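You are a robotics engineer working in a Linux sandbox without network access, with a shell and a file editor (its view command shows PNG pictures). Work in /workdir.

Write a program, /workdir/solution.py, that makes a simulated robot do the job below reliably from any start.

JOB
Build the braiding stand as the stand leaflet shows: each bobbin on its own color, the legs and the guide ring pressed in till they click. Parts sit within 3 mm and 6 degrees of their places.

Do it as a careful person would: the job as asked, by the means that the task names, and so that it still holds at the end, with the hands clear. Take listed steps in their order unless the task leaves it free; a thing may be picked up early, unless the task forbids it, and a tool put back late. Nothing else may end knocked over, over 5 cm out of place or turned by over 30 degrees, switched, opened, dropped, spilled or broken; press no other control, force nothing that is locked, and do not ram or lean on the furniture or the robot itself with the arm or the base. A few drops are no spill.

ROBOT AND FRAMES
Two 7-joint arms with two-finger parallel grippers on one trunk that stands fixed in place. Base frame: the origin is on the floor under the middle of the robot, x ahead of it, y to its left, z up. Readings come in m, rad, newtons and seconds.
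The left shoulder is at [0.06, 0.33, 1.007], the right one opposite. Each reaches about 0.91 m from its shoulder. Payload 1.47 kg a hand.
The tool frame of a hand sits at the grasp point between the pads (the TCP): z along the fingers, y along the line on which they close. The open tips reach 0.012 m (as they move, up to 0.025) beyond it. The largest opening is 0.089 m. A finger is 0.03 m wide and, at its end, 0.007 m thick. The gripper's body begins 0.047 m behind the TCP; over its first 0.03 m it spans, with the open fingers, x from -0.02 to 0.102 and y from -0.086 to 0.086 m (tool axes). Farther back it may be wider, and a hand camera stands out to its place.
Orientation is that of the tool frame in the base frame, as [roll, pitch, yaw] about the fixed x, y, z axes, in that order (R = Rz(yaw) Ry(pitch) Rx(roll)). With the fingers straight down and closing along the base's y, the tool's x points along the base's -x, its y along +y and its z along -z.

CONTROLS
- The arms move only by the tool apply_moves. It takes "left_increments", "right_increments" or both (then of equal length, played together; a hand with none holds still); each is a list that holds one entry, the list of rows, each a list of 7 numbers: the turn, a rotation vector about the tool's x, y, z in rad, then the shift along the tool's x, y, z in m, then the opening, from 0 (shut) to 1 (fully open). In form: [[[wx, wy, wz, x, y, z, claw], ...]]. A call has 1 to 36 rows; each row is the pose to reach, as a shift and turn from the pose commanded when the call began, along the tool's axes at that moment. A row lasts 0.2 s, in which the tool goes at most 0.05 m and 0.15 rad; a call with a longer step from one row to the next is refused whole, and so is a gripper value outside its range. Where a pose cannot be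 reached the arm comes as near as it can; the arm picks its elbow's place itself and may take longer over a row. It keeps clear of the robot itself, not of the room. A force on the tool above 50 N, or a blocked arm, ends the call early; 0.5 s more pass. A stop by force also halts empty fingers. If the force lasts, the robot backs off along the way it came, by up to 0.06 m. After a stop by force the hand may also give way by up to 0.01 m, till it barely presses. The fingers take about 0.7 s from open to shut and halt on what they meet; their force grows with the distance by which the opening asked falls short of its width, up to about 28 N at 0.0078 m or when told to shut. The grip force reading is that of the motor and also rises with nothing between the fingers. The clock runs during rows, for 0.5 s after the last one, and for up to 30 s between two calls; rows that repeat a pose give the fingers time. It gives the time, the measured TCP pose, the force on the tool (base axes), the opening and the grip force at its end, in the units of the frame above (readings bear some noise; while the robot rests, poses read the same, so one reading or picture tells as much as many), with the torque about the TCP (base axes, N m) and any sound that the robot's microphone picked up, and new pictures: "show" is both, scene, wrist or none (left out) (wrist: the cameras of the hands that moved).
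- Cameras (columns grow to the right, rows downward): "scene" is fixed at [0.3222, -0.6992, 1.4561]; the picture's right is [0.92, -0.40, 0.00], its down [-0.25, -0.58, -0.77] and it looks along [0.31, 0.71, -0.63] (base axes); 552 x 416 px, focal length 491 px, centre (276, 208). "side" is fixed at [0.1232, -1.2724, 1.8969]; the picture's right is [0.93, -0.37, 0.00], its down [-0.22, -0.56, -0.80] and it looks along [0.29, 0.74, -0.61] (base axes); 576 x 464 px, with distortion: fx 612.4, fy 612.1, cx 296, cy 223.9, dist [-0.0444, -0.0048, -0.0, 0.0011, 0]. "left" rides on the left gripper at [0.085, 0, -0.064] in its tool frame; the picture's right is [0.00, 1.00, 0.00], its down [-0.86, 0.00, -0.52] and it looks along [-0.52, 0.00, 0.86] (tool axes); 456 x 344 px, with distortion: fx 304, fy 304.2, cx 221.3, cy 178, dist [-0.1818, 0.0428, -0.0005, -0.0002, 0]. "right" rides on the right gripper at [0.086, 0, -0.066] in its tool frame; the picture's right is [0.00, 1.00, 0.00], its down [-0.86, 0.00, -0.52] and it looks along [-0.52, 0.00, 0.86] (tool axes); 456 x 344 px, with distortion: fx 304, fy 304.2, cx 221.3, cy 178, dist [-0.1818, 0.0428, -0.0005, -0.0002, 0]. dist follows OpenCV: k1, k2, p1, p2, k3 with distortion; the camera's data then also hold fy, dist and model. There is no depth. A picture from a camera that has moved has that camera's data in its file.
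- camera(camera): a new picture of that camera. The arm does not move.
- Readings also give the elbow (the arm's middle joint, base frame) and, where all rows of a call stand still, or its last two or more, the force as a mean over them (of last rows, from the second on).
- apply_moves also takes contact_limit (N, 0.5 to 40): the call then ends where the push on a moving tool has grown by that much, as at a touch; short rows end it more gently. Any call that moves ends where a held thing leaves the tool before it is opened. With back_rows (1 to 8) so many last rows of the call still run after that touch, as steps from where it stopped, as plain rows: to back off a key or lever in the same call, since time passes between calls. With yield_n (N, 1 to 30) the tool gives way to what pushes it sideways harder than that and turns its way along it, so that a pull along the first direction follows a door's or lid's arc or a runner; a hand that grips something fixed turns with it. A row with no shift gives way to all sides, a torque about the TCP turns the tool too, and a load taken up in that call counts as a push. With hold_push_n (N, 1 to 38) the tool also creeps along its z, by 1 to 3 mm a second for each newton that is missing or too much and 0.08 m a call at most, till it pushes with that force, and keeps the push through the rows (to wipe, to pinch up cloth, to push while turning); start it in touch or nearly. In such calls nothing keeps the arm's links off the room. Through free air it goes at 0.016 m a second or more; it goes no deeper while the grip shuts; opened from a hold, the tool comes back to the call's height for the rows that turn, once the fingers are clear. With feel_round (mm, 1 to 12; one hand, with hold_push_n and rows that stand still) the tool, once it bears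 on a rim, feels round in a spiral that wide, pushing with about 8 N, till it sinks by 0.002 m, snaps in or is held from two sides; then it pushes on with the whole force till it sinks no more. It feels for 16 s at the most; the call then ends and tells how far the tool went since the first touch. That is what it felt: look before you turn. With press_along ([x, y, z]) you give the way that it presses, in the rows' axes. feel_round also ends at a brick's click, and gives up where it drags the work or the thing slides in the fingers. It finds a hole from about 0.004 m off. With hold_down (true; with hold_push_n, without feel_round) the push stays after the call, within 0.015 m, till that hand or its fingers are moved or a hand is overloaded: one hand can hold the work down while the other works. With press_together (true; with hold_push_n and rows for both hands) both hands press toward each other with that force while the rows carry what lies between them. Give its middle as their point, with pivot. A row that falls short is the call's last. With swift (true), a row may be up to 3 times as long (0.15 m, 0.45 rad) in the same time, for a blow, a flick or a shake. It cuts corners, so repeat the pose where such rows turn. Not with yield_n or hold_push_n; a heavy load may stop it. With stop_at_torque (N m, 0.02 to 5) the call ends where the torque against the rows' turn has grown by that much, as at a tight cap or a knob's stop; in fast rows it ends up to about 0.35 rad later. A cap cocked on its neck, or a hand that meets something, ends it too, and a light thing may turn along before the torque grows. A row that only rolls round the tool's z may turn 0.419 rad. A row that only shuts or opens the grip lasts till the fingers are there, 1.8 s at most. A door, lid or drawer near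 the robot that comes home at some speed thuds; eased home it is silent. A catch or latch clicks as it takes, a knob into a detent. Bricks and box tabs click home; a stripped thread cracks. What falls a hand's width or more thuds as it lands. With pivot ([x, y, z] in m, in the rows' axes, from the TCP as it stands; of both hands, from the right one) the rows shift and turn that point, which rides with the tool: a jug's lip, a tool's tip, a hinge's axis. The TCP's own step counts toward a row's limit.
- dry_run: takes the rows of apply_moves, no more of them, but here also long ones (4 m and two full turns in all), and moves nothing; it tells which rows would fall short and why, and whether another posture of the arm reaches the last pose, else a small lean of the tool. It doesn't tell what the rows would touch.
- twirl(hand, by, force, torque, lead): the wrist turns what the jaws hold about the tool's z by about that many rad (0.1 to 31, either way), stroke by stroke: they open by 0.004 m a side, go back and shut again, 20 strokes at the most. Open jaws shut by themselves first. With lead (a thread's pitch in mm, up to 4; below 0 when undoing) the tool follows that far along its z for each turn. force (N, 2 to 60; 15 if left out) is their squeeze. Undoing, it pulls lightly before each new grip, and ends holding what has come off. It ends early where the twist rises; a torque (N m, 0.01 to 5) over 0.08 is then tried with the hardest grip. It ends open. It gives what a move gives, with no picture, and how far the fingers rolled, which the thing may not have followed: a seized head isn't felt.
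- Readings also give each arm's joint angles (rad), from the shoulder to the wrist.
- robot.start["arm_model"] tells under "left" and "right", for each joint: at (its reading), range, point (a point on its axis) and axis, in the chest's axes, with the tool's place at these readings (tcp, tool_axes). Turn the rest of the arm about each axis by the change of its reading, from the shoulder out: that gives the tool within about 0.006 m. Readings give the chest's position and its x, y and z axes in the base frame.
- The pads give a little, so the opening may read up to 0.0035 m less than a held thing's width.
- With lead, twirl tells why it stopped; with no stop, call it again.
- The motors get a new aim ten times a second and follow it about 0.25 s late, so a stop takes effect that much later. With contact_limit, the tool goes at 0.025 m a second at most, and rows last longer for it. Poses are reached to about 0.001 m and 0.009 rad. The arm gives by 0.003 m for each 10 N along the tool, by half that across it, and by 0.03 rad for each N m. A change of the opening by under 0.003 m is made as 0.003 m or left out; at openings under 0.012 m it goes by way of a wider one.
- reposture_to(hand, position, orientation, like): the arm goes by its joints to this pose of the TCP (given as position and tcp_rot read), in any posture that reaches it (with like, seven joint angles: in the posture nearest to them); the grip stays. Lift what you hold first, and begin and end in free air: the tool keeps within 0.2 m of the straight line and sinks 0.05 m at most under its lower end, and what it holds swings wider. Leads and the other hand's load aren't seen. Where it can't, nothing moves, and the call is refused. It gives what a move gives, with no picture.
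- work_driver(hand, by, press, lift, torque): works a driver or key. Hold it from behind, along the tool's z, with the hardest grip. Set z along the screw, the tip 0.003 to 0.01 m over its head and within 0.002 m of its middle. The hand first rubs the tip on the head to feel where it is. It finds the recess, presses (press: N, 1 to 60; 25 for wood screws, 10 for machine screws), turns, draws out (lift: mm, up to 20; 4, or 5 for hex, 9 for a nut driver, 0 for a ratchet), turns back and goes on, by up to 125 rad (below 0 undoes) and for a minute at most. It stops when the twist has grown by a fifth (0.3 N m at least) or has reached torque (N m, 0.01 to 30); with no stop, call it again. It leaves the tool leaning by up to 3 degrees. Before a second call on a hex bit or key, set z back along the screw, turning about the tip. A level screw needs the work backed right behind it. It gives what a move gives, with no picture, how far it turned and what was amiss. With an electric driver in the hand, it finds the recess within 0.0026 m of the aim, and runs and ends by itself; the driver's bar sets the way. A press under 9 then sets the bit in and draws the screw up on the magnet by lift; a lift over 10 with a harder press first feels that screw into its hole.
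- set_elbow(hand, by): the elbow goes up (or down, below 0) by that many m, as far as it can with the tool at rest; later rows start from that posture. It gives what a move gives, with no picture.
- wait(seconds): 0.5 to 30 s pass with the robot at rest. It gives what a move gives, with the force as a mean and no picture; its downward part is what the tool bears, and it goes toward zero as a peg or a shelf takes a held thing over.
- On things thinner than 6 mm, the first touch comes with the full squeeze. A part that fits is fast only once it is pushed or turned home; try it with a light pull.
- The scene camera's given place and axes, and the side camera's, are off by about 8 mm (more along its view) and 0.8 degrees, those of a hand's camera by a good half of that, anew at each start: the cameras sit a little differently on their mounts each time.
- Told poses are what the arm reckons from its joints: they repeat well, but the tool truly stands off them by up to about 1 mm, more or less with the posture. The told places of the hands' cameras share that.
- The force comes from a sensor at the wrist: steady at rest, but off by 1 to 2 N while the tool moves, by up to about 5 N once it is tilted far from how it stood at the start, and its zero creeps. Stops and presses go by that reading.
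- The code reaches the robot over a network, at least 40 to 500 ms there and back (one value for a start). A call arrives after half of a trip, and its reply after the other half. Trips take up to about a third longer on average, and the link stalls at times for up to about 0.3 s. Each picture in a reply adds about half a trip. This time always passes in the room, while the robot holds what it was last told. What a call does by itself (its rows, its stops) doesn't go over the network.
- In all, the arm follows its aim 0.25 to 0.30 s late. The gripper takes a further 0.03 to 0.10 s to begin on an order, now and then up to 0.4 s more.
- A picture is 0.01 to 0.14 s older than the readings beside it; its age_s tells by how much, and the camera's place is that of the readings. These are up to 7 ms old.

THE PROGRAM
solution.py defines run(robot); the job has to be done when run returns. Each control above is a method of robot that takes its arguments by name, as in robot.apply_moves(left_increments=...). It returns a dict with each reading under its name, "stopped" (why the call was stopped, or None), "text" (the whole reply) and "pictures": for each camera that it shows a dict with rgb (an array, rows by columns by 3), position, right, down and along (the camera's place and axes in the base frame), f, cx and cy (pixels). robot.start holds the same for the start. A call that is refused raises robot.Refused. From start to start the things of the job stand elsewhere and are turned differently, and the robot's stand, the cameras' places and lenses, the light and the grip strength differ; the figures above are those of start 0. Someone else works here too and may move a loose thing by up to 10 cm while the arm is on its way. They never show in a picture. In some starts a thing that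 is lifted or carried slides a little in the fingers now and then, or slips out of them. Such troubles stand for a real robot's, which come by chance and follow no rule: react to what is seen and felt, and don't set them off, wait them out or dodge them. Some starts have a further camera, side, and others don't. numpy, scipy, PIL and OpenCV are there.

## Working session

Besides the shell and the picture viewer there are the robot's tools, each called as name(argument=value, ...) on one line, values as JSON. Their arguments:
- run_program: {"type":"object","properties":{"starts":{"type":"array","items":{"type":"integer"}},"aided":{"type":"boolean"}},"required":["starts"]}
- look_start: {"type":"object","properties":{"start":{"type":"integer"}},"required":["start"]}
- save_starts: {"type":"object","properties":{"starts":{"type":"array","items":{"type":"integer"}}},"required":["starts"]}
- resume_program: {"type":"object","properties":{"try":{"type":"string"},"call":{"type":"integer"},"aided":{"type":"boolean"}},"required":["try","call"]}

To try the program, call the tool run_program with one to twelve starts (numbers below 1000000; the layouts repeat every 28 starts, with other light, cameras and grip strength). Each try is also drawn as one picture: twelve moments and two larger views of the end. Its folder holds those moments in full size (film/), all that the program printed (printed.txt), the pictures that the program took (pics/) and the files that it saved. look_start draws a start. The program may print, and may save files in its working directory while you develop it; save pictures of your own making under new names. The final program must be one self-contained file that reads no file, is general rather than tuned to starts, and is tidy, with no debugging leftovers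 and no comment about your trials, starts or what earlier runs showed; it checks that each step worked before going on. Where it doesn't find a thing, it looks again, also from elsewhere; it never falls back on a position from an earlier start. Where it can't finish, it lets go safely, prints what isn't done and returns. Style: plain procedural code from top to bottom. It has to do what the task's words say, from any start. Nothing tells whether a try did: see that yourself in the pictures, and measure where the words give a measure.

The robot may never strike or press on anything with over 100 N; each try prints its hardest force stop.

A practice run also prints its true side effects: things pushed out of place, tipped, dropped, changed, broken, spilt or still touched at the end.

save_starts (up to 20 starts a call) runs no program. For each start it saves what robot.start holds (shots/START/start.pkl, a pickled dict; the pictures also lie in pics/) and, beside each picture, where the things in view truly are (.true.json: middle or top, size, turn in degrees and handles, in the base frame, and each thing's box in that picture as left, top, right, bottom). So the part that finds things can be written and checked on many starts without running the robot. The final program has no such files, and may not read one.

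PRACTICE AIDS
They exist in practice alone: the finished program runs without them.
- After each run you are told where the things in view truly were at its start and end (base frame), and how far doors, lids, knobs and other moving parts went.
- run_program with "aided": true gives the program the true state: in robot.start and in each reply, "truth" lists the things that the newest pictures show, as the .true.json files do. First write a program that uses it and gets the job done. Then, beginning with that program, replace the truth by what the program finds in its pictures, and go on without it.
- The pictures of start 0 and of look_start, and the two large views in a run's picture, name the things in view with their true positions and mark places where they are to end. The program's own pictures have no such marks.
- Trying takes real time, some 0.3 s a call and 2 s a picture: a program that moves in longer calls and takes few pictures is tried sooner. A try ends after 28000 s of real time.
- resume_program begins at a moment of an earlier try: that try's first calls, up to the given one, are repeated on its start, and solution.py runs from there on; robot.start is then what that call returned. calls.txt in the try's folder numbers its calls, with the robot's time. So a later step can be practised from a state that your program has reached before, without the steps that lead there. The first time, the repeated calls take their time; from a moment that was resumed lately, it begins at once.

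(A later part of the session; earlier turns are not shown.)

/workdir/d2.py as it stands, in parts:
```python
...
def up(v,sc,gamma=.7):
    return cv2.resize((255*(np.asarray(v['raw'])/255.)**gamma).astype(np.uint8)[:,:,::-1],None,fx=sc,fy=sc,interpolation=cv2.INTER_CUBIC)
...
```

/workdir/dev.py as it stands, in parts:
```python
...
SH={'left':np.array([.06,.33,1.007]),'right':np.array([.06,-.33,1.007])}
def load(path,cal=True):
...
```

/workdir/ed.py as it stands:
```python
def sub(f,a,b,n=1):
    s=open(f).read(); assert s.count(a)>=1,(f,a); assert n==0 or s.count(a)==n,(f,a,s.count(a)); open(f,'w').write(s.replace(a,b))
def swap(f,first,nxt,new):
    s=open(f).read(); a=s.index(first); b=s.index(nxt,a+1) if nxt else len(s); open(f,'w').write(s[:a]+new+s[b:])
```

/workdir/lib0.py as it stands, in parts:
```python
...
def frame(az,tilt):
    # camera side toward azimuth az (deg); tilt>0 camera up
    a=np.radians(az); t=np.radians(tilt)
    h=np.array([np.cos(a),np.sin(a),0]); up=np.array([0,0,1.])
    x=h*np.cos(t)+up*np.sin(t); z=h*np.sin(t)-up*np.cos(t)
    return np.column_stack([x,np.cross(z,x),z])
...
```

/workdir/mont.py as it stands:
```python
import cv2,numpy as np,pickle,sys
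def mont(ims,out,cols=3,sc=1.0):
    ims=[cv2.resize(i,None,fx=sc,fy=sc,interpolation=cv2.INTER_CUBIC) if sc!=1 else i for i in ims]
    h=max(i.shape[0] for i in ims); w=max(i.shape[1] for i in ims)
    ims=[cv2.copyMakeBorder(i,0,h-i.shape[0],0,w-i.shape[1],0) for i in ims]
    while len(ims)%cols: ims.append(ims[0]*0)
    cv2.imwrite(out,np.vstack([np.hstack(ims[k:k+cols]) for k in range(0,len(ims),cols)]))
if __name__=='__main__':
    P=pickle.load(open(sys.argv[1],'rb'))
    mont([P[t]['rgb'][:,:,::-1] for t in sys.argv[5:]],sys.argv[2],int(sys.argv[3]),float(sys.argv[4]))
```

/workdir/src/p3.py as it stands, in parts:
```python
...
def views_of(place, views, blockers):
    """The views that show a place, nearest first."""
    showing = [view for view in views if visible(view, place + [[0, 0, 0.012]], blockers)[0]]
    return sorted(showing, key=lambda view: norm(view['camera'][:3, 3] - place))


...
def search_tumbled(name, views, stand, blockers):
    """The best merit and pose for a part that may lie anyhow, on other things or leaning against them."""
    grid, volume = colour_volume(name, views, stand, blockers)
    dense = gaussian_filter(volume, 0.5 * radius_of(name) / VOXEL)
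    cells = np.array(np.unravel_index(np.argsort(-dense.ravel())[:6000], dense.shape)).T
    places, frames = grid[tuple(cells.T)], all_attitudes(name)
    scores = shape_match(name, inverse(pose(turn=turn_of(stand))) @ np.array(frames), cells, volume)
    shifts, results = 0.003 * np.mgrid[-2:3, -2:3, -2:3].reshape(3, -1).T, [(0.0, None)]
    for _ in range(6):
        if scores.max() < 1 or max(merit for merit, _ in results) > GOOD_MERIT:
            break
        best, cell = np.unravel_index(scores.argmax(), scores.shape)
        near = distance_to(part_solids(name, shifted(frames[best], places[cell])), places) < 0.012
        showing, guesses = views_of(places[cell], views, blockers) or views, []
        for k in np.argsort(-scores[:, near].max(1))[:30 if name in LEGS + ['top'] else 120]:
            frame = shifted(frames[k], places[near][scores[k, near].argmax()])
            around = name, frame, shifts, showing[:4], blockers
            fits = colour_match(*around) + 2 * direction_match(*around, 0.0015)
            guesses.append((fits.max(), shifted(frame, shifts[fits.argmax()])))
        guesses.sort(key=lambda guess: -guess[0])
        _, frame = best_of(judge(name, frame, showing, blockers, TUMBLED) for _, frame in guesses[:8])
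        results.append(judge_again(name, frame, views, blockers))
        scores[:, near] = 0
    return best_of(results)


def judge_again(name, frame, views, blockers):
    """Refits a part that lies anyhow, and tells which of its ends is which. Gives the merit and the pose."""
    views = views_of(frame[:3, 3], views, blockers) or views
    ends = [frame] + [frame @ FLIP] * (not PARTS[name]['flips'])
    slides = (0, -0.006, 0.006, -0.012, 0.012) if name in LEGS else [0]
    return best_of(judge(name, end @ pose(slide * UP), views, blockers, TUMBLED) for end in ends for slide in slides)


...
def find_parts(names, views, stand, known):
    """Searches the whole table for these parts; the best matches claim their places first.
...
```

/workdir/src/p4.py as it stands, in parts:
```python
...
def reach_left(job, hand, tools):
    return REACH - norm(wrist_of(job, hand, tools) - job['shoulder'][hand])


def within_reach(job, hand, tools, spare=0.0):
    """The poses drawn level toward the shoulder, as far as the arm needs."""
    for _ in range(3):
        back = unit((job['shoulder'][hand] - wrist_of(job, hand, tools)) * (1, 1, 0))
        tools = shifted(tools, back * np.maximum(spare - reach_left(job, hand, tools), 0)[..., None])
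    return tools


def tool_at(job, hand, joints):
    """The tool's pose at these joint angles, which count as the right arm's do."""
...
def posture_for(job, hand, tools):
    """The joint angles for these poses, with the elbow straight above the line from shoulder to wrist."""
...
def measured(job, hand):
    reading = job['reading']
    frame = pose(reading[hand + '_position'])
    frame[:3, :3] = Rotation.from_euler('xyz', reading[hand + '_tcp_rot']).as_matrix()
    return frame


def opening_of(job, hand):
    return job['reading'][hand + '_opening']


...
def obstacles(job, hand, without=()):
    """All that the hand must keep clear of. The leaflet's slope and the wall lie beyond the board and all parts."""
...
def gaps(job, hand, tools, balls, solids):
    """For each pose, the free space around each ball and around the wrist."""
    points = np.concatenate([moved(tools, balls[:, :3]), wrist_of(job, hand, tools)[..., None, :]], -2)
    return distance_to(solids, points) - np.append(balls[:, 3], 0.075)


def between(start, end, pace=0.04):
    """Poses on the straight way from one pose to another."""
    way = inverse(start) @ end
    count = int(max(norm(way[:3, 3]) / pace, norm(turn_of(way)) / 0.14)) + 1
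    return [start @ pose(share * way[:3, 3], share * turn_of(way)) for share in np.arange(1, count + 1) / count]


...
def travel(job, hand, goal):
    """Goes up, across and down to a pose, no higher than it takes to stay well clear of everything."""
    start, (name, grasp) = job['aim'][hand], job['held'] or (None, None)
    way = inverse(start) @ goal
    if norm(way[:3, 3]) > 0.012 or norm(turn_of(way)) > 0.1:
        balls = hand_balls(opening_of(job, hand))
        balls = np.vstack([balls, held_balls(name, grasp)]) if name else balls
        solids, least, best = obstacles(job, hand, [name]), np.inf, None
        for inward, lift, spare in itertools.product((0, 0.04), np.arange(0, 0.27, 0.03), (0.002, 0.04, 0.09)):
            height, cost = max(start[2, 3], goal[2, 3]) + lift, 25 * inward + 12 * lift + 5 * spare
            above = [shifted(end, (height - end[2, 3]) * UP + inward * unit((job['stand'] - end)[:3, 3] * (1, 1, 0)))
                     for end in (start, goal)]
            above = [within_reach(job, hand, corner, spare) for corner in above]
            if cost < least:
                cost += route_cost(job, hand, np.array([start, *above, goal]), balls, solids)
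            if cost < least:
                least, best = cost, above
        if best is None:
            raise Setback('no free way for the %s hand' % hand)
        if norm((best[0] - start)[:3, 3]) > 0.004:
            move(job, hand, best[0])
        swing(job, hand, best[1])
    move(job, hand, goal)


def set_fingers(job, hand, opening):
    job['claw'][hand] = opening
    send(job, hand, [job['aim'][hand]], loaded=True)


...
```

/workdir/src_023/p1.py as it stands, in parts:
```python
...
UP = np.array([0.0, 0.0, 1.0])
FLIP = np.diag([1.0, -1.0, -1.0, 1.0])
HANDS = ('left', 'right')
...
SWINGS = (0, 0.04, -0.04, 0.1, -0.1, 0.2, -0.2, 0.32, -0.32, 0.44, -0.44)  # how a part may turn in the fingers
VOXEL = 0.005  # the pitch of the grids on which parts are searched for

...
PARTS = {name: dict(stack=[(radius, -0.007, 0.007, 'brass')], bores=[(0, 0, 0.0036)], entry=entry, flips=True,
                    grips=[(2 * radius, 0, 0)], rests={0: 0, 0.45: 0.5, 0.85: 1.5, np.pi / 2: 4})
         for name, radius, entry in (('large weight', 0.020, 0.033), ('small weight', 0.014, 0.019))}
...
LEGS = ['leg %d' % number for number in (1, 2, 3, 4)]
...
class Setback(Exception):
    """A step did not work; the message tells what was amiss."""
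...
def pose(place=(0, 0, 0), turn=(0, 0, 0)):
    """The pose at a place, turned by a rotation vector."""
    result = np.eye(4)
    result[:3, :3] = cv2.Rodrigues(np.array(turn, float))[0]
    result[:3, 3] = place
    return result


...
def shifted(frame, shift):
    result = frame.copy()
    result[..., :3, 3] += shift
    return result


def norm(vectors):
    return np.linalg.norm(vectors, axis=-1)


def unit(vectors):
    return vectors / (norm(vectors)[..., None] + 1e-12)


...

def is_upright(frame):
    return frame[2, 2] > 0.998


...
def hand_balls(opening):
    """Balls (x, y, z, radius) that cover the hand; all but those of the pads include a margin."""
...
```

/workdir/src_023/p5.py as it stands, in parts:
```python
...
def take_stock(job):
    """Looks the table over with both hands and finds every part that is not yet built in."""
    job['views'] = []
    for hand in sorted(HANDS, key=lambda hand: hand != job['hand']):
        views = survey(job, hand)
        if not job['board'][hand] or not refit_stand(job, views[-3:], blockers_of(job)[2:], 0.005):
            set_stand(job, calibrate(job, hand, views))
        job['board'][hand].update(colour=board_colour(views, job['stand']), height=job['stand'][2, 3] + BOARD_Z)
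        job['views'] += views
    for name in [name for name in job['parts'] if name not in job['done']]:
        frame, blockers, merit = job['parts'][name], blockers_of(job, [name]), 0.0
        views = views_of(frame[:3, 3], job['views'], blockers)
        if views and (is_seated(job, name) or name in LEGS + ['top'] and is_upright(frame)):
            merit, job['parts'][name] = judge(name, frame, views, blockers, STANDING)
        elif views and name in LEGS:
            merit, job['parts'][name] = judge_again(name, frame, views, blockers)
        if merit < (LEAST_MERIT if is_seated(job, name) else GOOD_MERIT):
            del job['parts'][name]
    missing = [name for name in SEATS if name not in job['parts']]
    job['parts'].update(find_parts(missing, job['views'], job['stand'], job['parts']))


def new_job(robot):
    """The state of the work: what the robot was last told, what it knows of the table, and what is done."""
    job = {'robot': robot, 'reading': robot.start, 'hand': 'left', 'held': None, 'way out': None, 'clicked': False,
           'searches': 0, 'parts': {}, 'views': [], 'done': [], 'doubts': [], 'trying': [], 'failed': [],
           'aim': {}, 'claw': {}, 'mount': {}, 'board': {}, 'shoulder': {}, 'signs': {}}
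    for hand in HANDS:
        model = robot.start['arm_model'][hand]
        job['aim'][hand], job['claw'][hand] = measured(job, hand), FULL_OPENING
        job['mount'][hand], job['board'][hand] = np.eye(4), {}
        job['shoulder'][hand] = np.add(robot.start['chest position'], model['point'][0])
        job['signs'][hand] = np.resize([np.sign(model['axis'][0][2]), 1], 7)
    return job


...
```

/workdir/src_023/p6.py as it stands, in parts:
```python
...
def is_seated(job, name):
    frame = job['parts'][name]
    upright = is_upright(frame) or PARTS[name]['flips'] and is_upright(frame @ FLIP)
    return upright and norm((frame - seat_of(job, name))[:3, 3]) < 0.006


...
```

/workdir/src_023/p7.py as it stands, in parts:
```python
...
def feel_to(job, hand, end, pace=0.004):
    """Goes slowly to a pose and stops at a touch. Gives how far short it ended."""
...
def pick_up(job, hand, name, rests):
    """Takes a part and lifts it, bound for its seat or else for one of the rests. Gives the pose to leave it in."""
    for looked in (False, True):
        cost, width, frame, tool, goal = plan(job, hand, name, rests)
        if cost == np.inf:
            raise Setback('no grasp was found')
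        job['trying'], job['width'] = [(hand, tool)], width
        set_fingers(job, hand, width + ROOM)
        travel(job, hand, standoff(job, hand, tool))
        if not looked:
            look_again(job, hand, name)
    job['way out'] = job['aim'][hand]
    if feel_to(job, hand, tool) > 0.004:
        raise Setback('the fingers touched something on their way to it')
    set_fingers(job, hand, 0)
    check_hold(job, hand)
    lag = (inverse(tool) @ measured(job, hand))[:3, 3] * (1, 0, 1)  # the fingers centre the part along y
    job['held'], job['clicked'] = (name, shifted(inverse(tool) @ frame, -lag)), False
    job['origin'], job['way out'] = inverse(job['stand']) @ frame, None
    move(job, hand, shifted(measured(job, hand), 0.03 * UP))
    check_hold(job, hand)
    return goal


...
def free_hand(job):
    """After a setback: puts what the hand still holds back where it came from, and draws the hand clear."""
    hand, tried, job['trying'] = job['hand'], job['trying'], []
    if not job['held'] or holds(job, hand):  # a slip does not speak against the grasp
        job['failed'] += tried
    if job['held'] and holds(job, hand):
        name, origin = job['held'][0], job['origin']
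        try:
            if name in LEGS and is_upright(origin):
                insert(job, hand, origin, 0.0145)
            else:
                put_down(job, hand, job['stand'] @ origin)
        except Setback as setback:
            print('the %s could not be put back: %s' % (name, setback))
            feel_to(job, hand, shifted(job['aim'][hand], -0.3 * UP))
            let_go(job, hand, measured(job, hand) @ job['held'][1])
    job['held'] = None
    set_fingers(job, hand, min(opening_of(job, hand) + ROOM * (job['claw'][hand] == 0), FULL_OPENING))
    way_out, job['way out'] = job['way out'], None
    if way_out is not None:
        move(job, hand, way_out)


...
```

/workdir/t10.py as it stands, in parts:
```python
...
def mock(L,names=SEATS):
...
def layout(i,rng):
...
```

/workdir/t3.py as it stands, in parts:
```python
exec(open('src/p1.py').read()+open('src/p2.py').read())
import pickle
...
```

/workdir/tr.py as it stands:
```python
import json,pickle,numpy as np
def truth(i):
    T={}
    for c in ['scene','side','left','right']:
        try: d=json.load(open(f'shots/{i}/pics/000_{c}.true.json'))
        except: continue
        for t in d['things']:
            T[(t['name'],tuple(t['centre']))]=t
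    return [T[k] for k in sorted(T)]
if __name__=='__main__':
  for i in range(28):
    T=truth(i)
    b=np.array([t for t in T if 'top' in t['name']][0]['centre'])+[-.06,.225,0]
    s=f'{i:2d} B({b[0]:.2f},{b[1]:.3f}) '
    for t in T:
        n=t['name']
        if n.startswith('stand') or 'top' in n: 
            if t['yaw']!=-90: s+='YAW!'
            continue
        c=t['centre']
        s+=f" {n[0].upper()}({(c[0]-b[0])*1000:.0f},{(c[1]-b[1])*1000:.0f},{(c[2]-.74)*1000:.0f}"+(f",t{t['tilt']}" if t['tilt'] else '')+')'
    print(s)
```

```bash
cd /workdir && cat > e1.py <<'PY'
from ed import *
sub('src/p1.py','''def is_upright(frame):
    return frame[2, 2] > 0.998
''','''def is_plumb(frame):
    """Whether a part's axis is vertical, with either end up."""
    return abs(frame[2, 2]) > 0.998
''')
sub('src/p3.py','''def judge_again(name, frame, views, blockers):
    """Refits a part that lies anyhow, and tells which of its ends is which. Gives the merit and the pose."""
    views = views_of(frame[:3, 3], views, blockers) or views
    ends = [frame] + [frame @ FLIP] * (not PARTS[name]['flips'])
''','''def judge_again(name, frame, views, blockers, either_end):
    """Refits a part that lies anyhow and, if asked, tells which of its ends is which. Gives the merit and the pose."""
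    views = views_of(frame[:3, 3], views, blockers) or views
    ends = [frame] + [frame @ FLIP] * (either_end and not PARTS[name]['flips'])
''')
sub('src/p3.py',"results.append(judge_again(name, frame, views, blockers))","results.append(judge_again(name, frame, views, blockers, True))")
sub('src/p5.py',"name in LEGS + ['top'] and is_upright(frame)):","name in LEGS + ['top'] and is_plumb(frame)):")
sub('src/p5.py',"judge_again(name, frame, views, blockers)","judge_again(name, frame, views, blockers, name in job['unsure'])")
sub('src/p5.py',"""    job['parts'].update(find_parts(missing""","""    job['unsure'].update(missing)
    job['parts'].update(find_parts(missing""")
sub('src/p5.py',"""'searches': 0, 'parts': {}, 'views': [], 'done': [], 'doubts': [], 'trying': [], 'failed': [],
           'aim': {},""","""'searches': 0, 'parts': {}, 'unsure': set(), 'views': [], 'done': [], 'doubts': [], 'trying': [],
           'failed': [], 'aim': {},""")
sub('src/p6.py',"""    upright = is_upright(frame) or PARTS[name]['flips'] and is_upright(frame @ FLIP)
""","""    upright = is_plumb(frame) and (frame[2, 2] > 0 or PARTS[name]['flips'])
""")
sub('src/p7.py',"name in LEGS + ['top'] and is_upright(frame)\n","name in LEGS + ['top'] and is_plumb(frame)\n")
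sub('src/p7.py',"judge_again(name, frame, views, blockers)","judge_again(name, frame, views, blockers, name in job['unsure'])")
sub('src/p7.py',"if name in LEGS and is_upright(origin):","if name in LEGS and is_plumb(origin):")
sub('src/p7.py',"""        set_fingers(job, hand, 0)
    feel_to(job, hand, shifted(measured(job, hand), -0.012 * UP))
""","""        set_fingers(job, hand, 0)
        if abs(opening_of(job, hand) - THICK_TENON) < 0.001:
            job['parts'][name], job['clicked'] = seat @ FLIP, False
            job['unsure'].discard(name)
            raise Setback('it stands upside down')
    feel_to(job, hand, shifted(measured(job, hand), -0.012 * UP))
""")
sub('src/p1.py',"VOXEL = 0.005","THICK_TENON = 0.010  # what the fingers read when they shut on a leg's lower end\nVOXEL = 0.005")
PY
python e1.py && grep -n is_upright src/*.py t*.py d2.py; ./mk.sh src/dev_rec.py; cat t10.py; (timeout 570 python t10.py 4 1 $(seq 0 13) > o1.txt 2>&1 &) ; timeout 570 python t10.py 4 1 $(seq 14 27) > o2.txt 2>&1; sleep 5; cat o1.txt o2.txt | cut -c1-170
```

```text
t24.py:12:        if n in LEGS+['top'] and is_upright(P[n]): continue
1698 solution.py
# planner + travel on a mock robot
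from dev import *
import dev,json
deg=lambda f:180-np.degrees(np.arccos(np.clip(f[2,2],-1,1)))
PL,PC,RC=dev.plan,dev.pose_costs,dev.route_cost
def mock(L,names=SEATS):
    job={'shoulder':SH,'parts':dict(L['parts']),'stand':L['stand'],'stands':{h:L['stand'] for h in HANDS},'done':[],'held':None,'views':[],'hand':'left','clicked':False,'searches':0,'doubts':[],'failed':[],'trying':[],'way out':None,'claw':{h:.089 for h in HANDS},'aim':{h:parking_pose(h) for h in HANDS},'width':0}
    notes=[]
    def _send(job,hand,poses,loaded=False,**o):
        job['aim'][hand]=poses[-1]; q=posture_for(job,hand,np.array(poses))
        if reach_left(job,hand,np.array(poses)).min()<-.005: notes.append('!!OUT OF REACH')
        if q[:,5].min()<.2 or np.abs(q[:,6]).max()>2.95 or np.abs(q[:,4]).max()>2.3 or q[:,3].max()>3: notes.append('!!wrist %s'%q[-1,3:].round(2))
    def _rep(job,hand,tool,j): job['aim'][hand]=tool; return True
    dev.send=_send; dev.reposture=_rep; dev.measured=lambda job,h:job['aim'][h]; dev.joints_of=lambda job,h:posture_for(job,h,job['aim'][h])
    dev.opening_of=lambda job,h:job['claw'][h] or job['width']
    dev.look_again=lambda *a:True; dev.look_in_hand=lambda *a:None; dev.in_seat=lambda *a:True; dev.force_on=lambda *a:np.zeros(3); dev.photograph=lambda *a:None
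    def _bd(job,*a): job['clicked']=True
    dev.bear_down=_bd
    dev.feel_to=lambda job,h,end,*a:(_send(job,h,[end]),0)[1]
    dev.thread_on=lambda job,h,goal,entry,a:(_send(job,h,[goal@inverse(job['held'][1])]),True)[1]
    def _ts(job):
        for h in sorted(HANDS,key=lambda h:h!=job['hand']):
            use_hand(job,h)
            for t in survey_poses(job,h):
                try: travel(job,h,t)
                except Setback as e: notes.append('!!survey '+str(e))
    dev.take_stock=_ts
    def _plan(job,hand,name,target=None):
        r=PL(job,hand,name,target); job['last']=(hand,name,r); return r
    dev.plan=_plan
    out=[]
    if L.get('survey',True): _ts(job)
    for name in SEATS:
        if name not in names:
            job['done'].append(name); job['parts'][name]=seat_of(job,name); continue
        for k in range(5):
            if name in job['done']: break
            t0=time.time(); msg=''
            try: build_in(job,name)
            except Setback as e:
                msg='!!!! '+str(e); job['done'].append(name); job['held']=None; job['parts'][name]=seat_of(job,name); job['aim']={h:parking_pose(h) for h in HANDS}
            msg+=' '.join(sorted(set(notes))[:2]); notes.clear()
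            h,n,r=job['last']
            if r[1] is None: out.append((name,np.inf,msg)); continue
            c,w,f,tool,goal=r; g=inverse(tool)@f; pl=goal@inverse(g)
            out.append((name,c,'%s %s pick %2.0f place %2.0f g%s %s %.0fs'%(h[0],'seat' if name in job['done'] else 'RELAY %s %.0f'%(n,180-deg(goal)),deg(tool),deg(pl),(g[:3,3]*1000).round(0),msg,time.time()-t0)))
    return out
from tr import truth
def layout(i,rng):
    T=truth(i); b=np.array([t for t in T if 'top' in t['name']][0]['centre'])+[-.06,.225,0]
    stand=pose((b[0]+.04,b[1],.7708)); P={n:stand@pose(p) for n,p in zip(LEGS+['top'],RACK_PLACES+[TOP_PLACE])}; C=list(rng.permutation(BOBBINS))
    for t in T:
        n=KIND.get(t['name'])
        if n in(None,'top','leg 1'): continue
        if n=='red bobbin': n=str(C.pop())
        d=(np.array(t['centre'])-b)[:2]; e=np.abs(d)-BOARD_HALF; k=e.argmax(); h=np.arctan2(*(np.eye(2)[k]*np.sign(d[k]))[::-1])
        if t['tilt']>80: h=rng.uniform(0,6.3)
        P[n]=pose(t['centre'],h*UP)@pose(turn=(0,np.radians(t['tilt']),0))
    return dict(stand=stand,parts=P)
if __name__=='__main__':
    lim=float(sys.argv[1]); rng=np.random.default_rng(int(sys.argv[2]))
    for k in sys.argv[3:]:
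        L=layout(int(k),rng)
        if int(sys.argv[2]): SH={h:SH[h]+d for d in [np.r_[rng.uniform(-.008,.008,2),0]] for h in HANDS}
        for n,c,m in mock(L):
            if c>lim or '!!' in m or 'RELAY' in m: print(k,'%-13s %.2f %s'%(n,c,m),flush=True)
0 green bobbin  4.51 l seat pick 50 place 50 g[-7.  0. 24.]  1s
2 red bobbin    4.68 l seat pick 30 place 60 g[-7.  0. 24.] !!!! no free way for the left hand 2s
3 top           5.06 r RELAY top 0 pick  0 place  0 g[ -0. -43.  19.]  5s
10 green bobbin  6.01 l RELAY green bobbin 14 pick 28 place 56 g[-0. -0. 24.]  5s
11 top           4.28 r RELAY top 0 pick  0 place  0 g[ -0. -43.  19.]  5s
14 red bobbin    4.59 l RELAY red bobbin 14 pick 21 place 56 g[ 0.  0. 22.]  9s
21 red bobbin    4.72 l RELAY red bobbin 14 pick 21 place 56 g[ 0. -0. 22.]  8s
22 red bobbin    5.13 l RELAY red bobbin 29 pick 20 place 53 g[ 0.  0. 20.]  7s
```

```bash
cd /workdir && cat > t12.py <<'PY'
import t10,dev
from dev import *
rng=np.random.default_rng(1)
for k in range(3):
    L=t10.layout(k,rng); t10.SH={h:t10.SH[h]+d for d in [np.r_[rng.uniform(-.008,.008,2),0]] for h in HANDS}
T=dev.travel
def travel(job,hand,goal):
    try: T(job,hand,goal)
    except Setback:
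        pickle.dump(({k:v for k,v in job.items() if k!='last'},hand,goal),open('cases/route.pkl','wb')); print(sys._getframe(1).f_code.co_name,job['aim'][hand],goal,job['held']); raise
dev.travel=travel
print(t10.SH,L['stand'][:3,3],L['parts']['red bobbin'])
L['survey']=False
print(t10.mock(L,['red bobbin']))
PY
python t12.py
```

```text
{'left': array([0.053, 0.335, 1.007]), 'right': array([ 0.053, -0.325,  1.007])} [ 0.69  -0.085  0.771] [[ 0.     0.999  0.035  0.707]
 [-0.     0.035 -0.999  0.273]
 [-1.     0.     0.     0.755]
 [ 0.     0.     0.     1.   ]]
pick_up [[ 0.98   0.     0.199  0.38 ]
 [ 0.    -1.     0.     0.31 ]
 [ 0.199  0.    -0.98   1.09 ]
 [ 0.     0.     0.     1.   ]] [[-0.013 -0.996 -0.093  0.703]
 [-0.867 -0.035  0.497  0.23 ]
 [-0.498  0.087 -0.863  0.824]
 [ 0.     0.     0.     1.   ]] None
[('red bobbin', np.float64(4.684923549724587), 'l seat pick 30 place 60 g[-7.  0. 24.] !!!! no free way for the left hand 1s')]
```

```bash
cd /workdir && cat > t12.py <<'PY'
from dev import *
import dev
job,hand,goal=pickle.load(open('cases/route.pkl','rb'))
dev.joints_of=lambda job,h:posture_for(job,h,job['aim'][h])
start=job['aim'][hand]; balls=hand_balls(job['claw'][hand]); solids=obstacles(job,hand,[None])
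print(reach_left(job,hand,goal),posture_for(job,hand,goal))
g=gaps(job,hand,goal[None],balls,solids)[0]; print(g.min(),g.argmin(),len(g),[round(float(gaps(job,hand,goal[None],balls,[s]).min()),3) for s in solids])
for inward,lift,spare in itertools.product((0,.04),(0,.06),(.002,.04,.09)):
    height=max(start[2,3],goal[2,3])+lift
    above = [shifted(end, (height - end[2, 3]) * UP + inward * unit((job['stand'] - end)[:3, 3] * (1, 1, 0))) for end in (start, goal)]
    above = [within_reach(job, hand, corner, spare) for corner in above]
    corners=np.array([start,*above,goal])
    postures = posture_for(job, hand, corners); first,last=postures[1],postures[2]
    swung = [tool_at(job, hand, joints) for joints in np.linspace(first, last, int(norm(last - first) / 0.06) + 2)]
    straight = [corners[0], *between(*corners[:2], 0.012), corners[2], *between(*corners[2:], 0.012)]
    close, wide = (gaps(job, hand, np.array(poses), balls, solids).min(1) for poses in (straight, swung))
    k=wide.argmin()
    print(inward,lift,spare,above[1][:3,3],close.min().round(3),close[-1].round(3),wide.min().round(3),k,len(wide),np.argmin([gaps(job,hand,swung[k][None],balls,[s]).min() for s in solids]))
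PY
python t12.py
```

```text
0.002999999784035645 [-0.326  1.123  0.     0.753  0.457  1.548  1.156]
0.003741883605718612 47 51 [0.047, 0.101, 0.051, 0.434, 0.361, 0.257, 0.123, 0.248, 0.107, 0.179, 0.112, 0.19, 0.238, 0.172, 0.386, 0.055, 0.251, 0.113, 0.109, 0.057, 0.004, 0.006, 0.331, 0.473, 0.16, 0.162, 0.247, 0.028, 0.037, 0.035]
0 0 0.002 [0.631 0.257 1.09 ] 0.0 0.004 0.114 0 47 16
0 0 0.04 [0.59  0.272 1.09 ] 0.0 0.004 0.114 0 39 16
0 0 0.09 [0.536 0.293 1.09 ] 0.0 0.004 0.114 0 34 16
0 0.06 0.002 [0.597 0.27  1.15 ] 0.0 0.004 0.114 0 44 16
0 0.06 0.04 [0.554 0.287 1.15 ] 0.0 0.004 0.114 0 37 16
0 0.06 0.09 [0.496 0.31  1.15 ] 0.0 0.004 0.114 0 32 16
0.04 0 0.002 [0.618 0.226 1.09 ] -0.006 0.004 0.14 0 46 16
0.04 0 0.04 [0.578 0.244 1.09 ] -0.005 0.004 0.14 0 38 16
0.04 0 0.09 [0.525 0.268 1.09 ] -0.003 0.004 0.14 0 33 16
0.04 0.06 0.002 [0.585 0.242 1.15 ] -0.004 0.004 0.14 0 43 16
0.04 0.06 0.04 [0.543 0.261 1.15 ] -0.003 0.004 0.14 0 36 16
0.04 0.06 0.09 [0.486 0.287 1.15 ] -0.002 0.004 0.14 0 31 16
```

```bash
cd /workdir && cat > e1.py <<'PY'
from ed import *
swap('src/p4.py',"        for inward, lift, spare in","            above = [within_reach","""        asides = 0.04 * np.array([(0, 0, 0), (1, 0, 0), (-1, 0, 0), (0, 1, 0), (0, -1, 0)])
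        for aside, lift, spare in itertools.product(asides, np.arange(0, 0.27, 0.03), (0.002, 0.04, 0.09)):
            height, cost = max(start[2, 3], goal[2, 3]) + lift, 25 * norm(aside) + 12 * lift + 5 * spare
            above = [shifted(end, (height - end[2, 3]) * UP + aside) for end in (start, goal)]
""")
PY
python e1.py; cat > t12.py <<'PY'
from dev import *
import dev
job,hand,goal=pickle.load(open('cases/route.pkl','rb'))
dev.joints_of=lambda job,h:posture_for(job,h,job['aim'][h]); dev.opening_of=lambda job,h:job['claw'][h]
dev.move=lambda j,h,p:print('move',p[:3,3]); dev.swing=lambda j,h,p:print('swing',p[:3,3])
t=time.time(); travel(job,hand,goal); print(time.time()-t)
PY
python t12.py; ./mk.sh src/dev_rec.py
```

```text
move [0.38 0.35 1.09]
swing [0.642 0.289 1.09 ]
move [0.703 0.23  0.824]
1.0277485847473145
1698 solution.py
```

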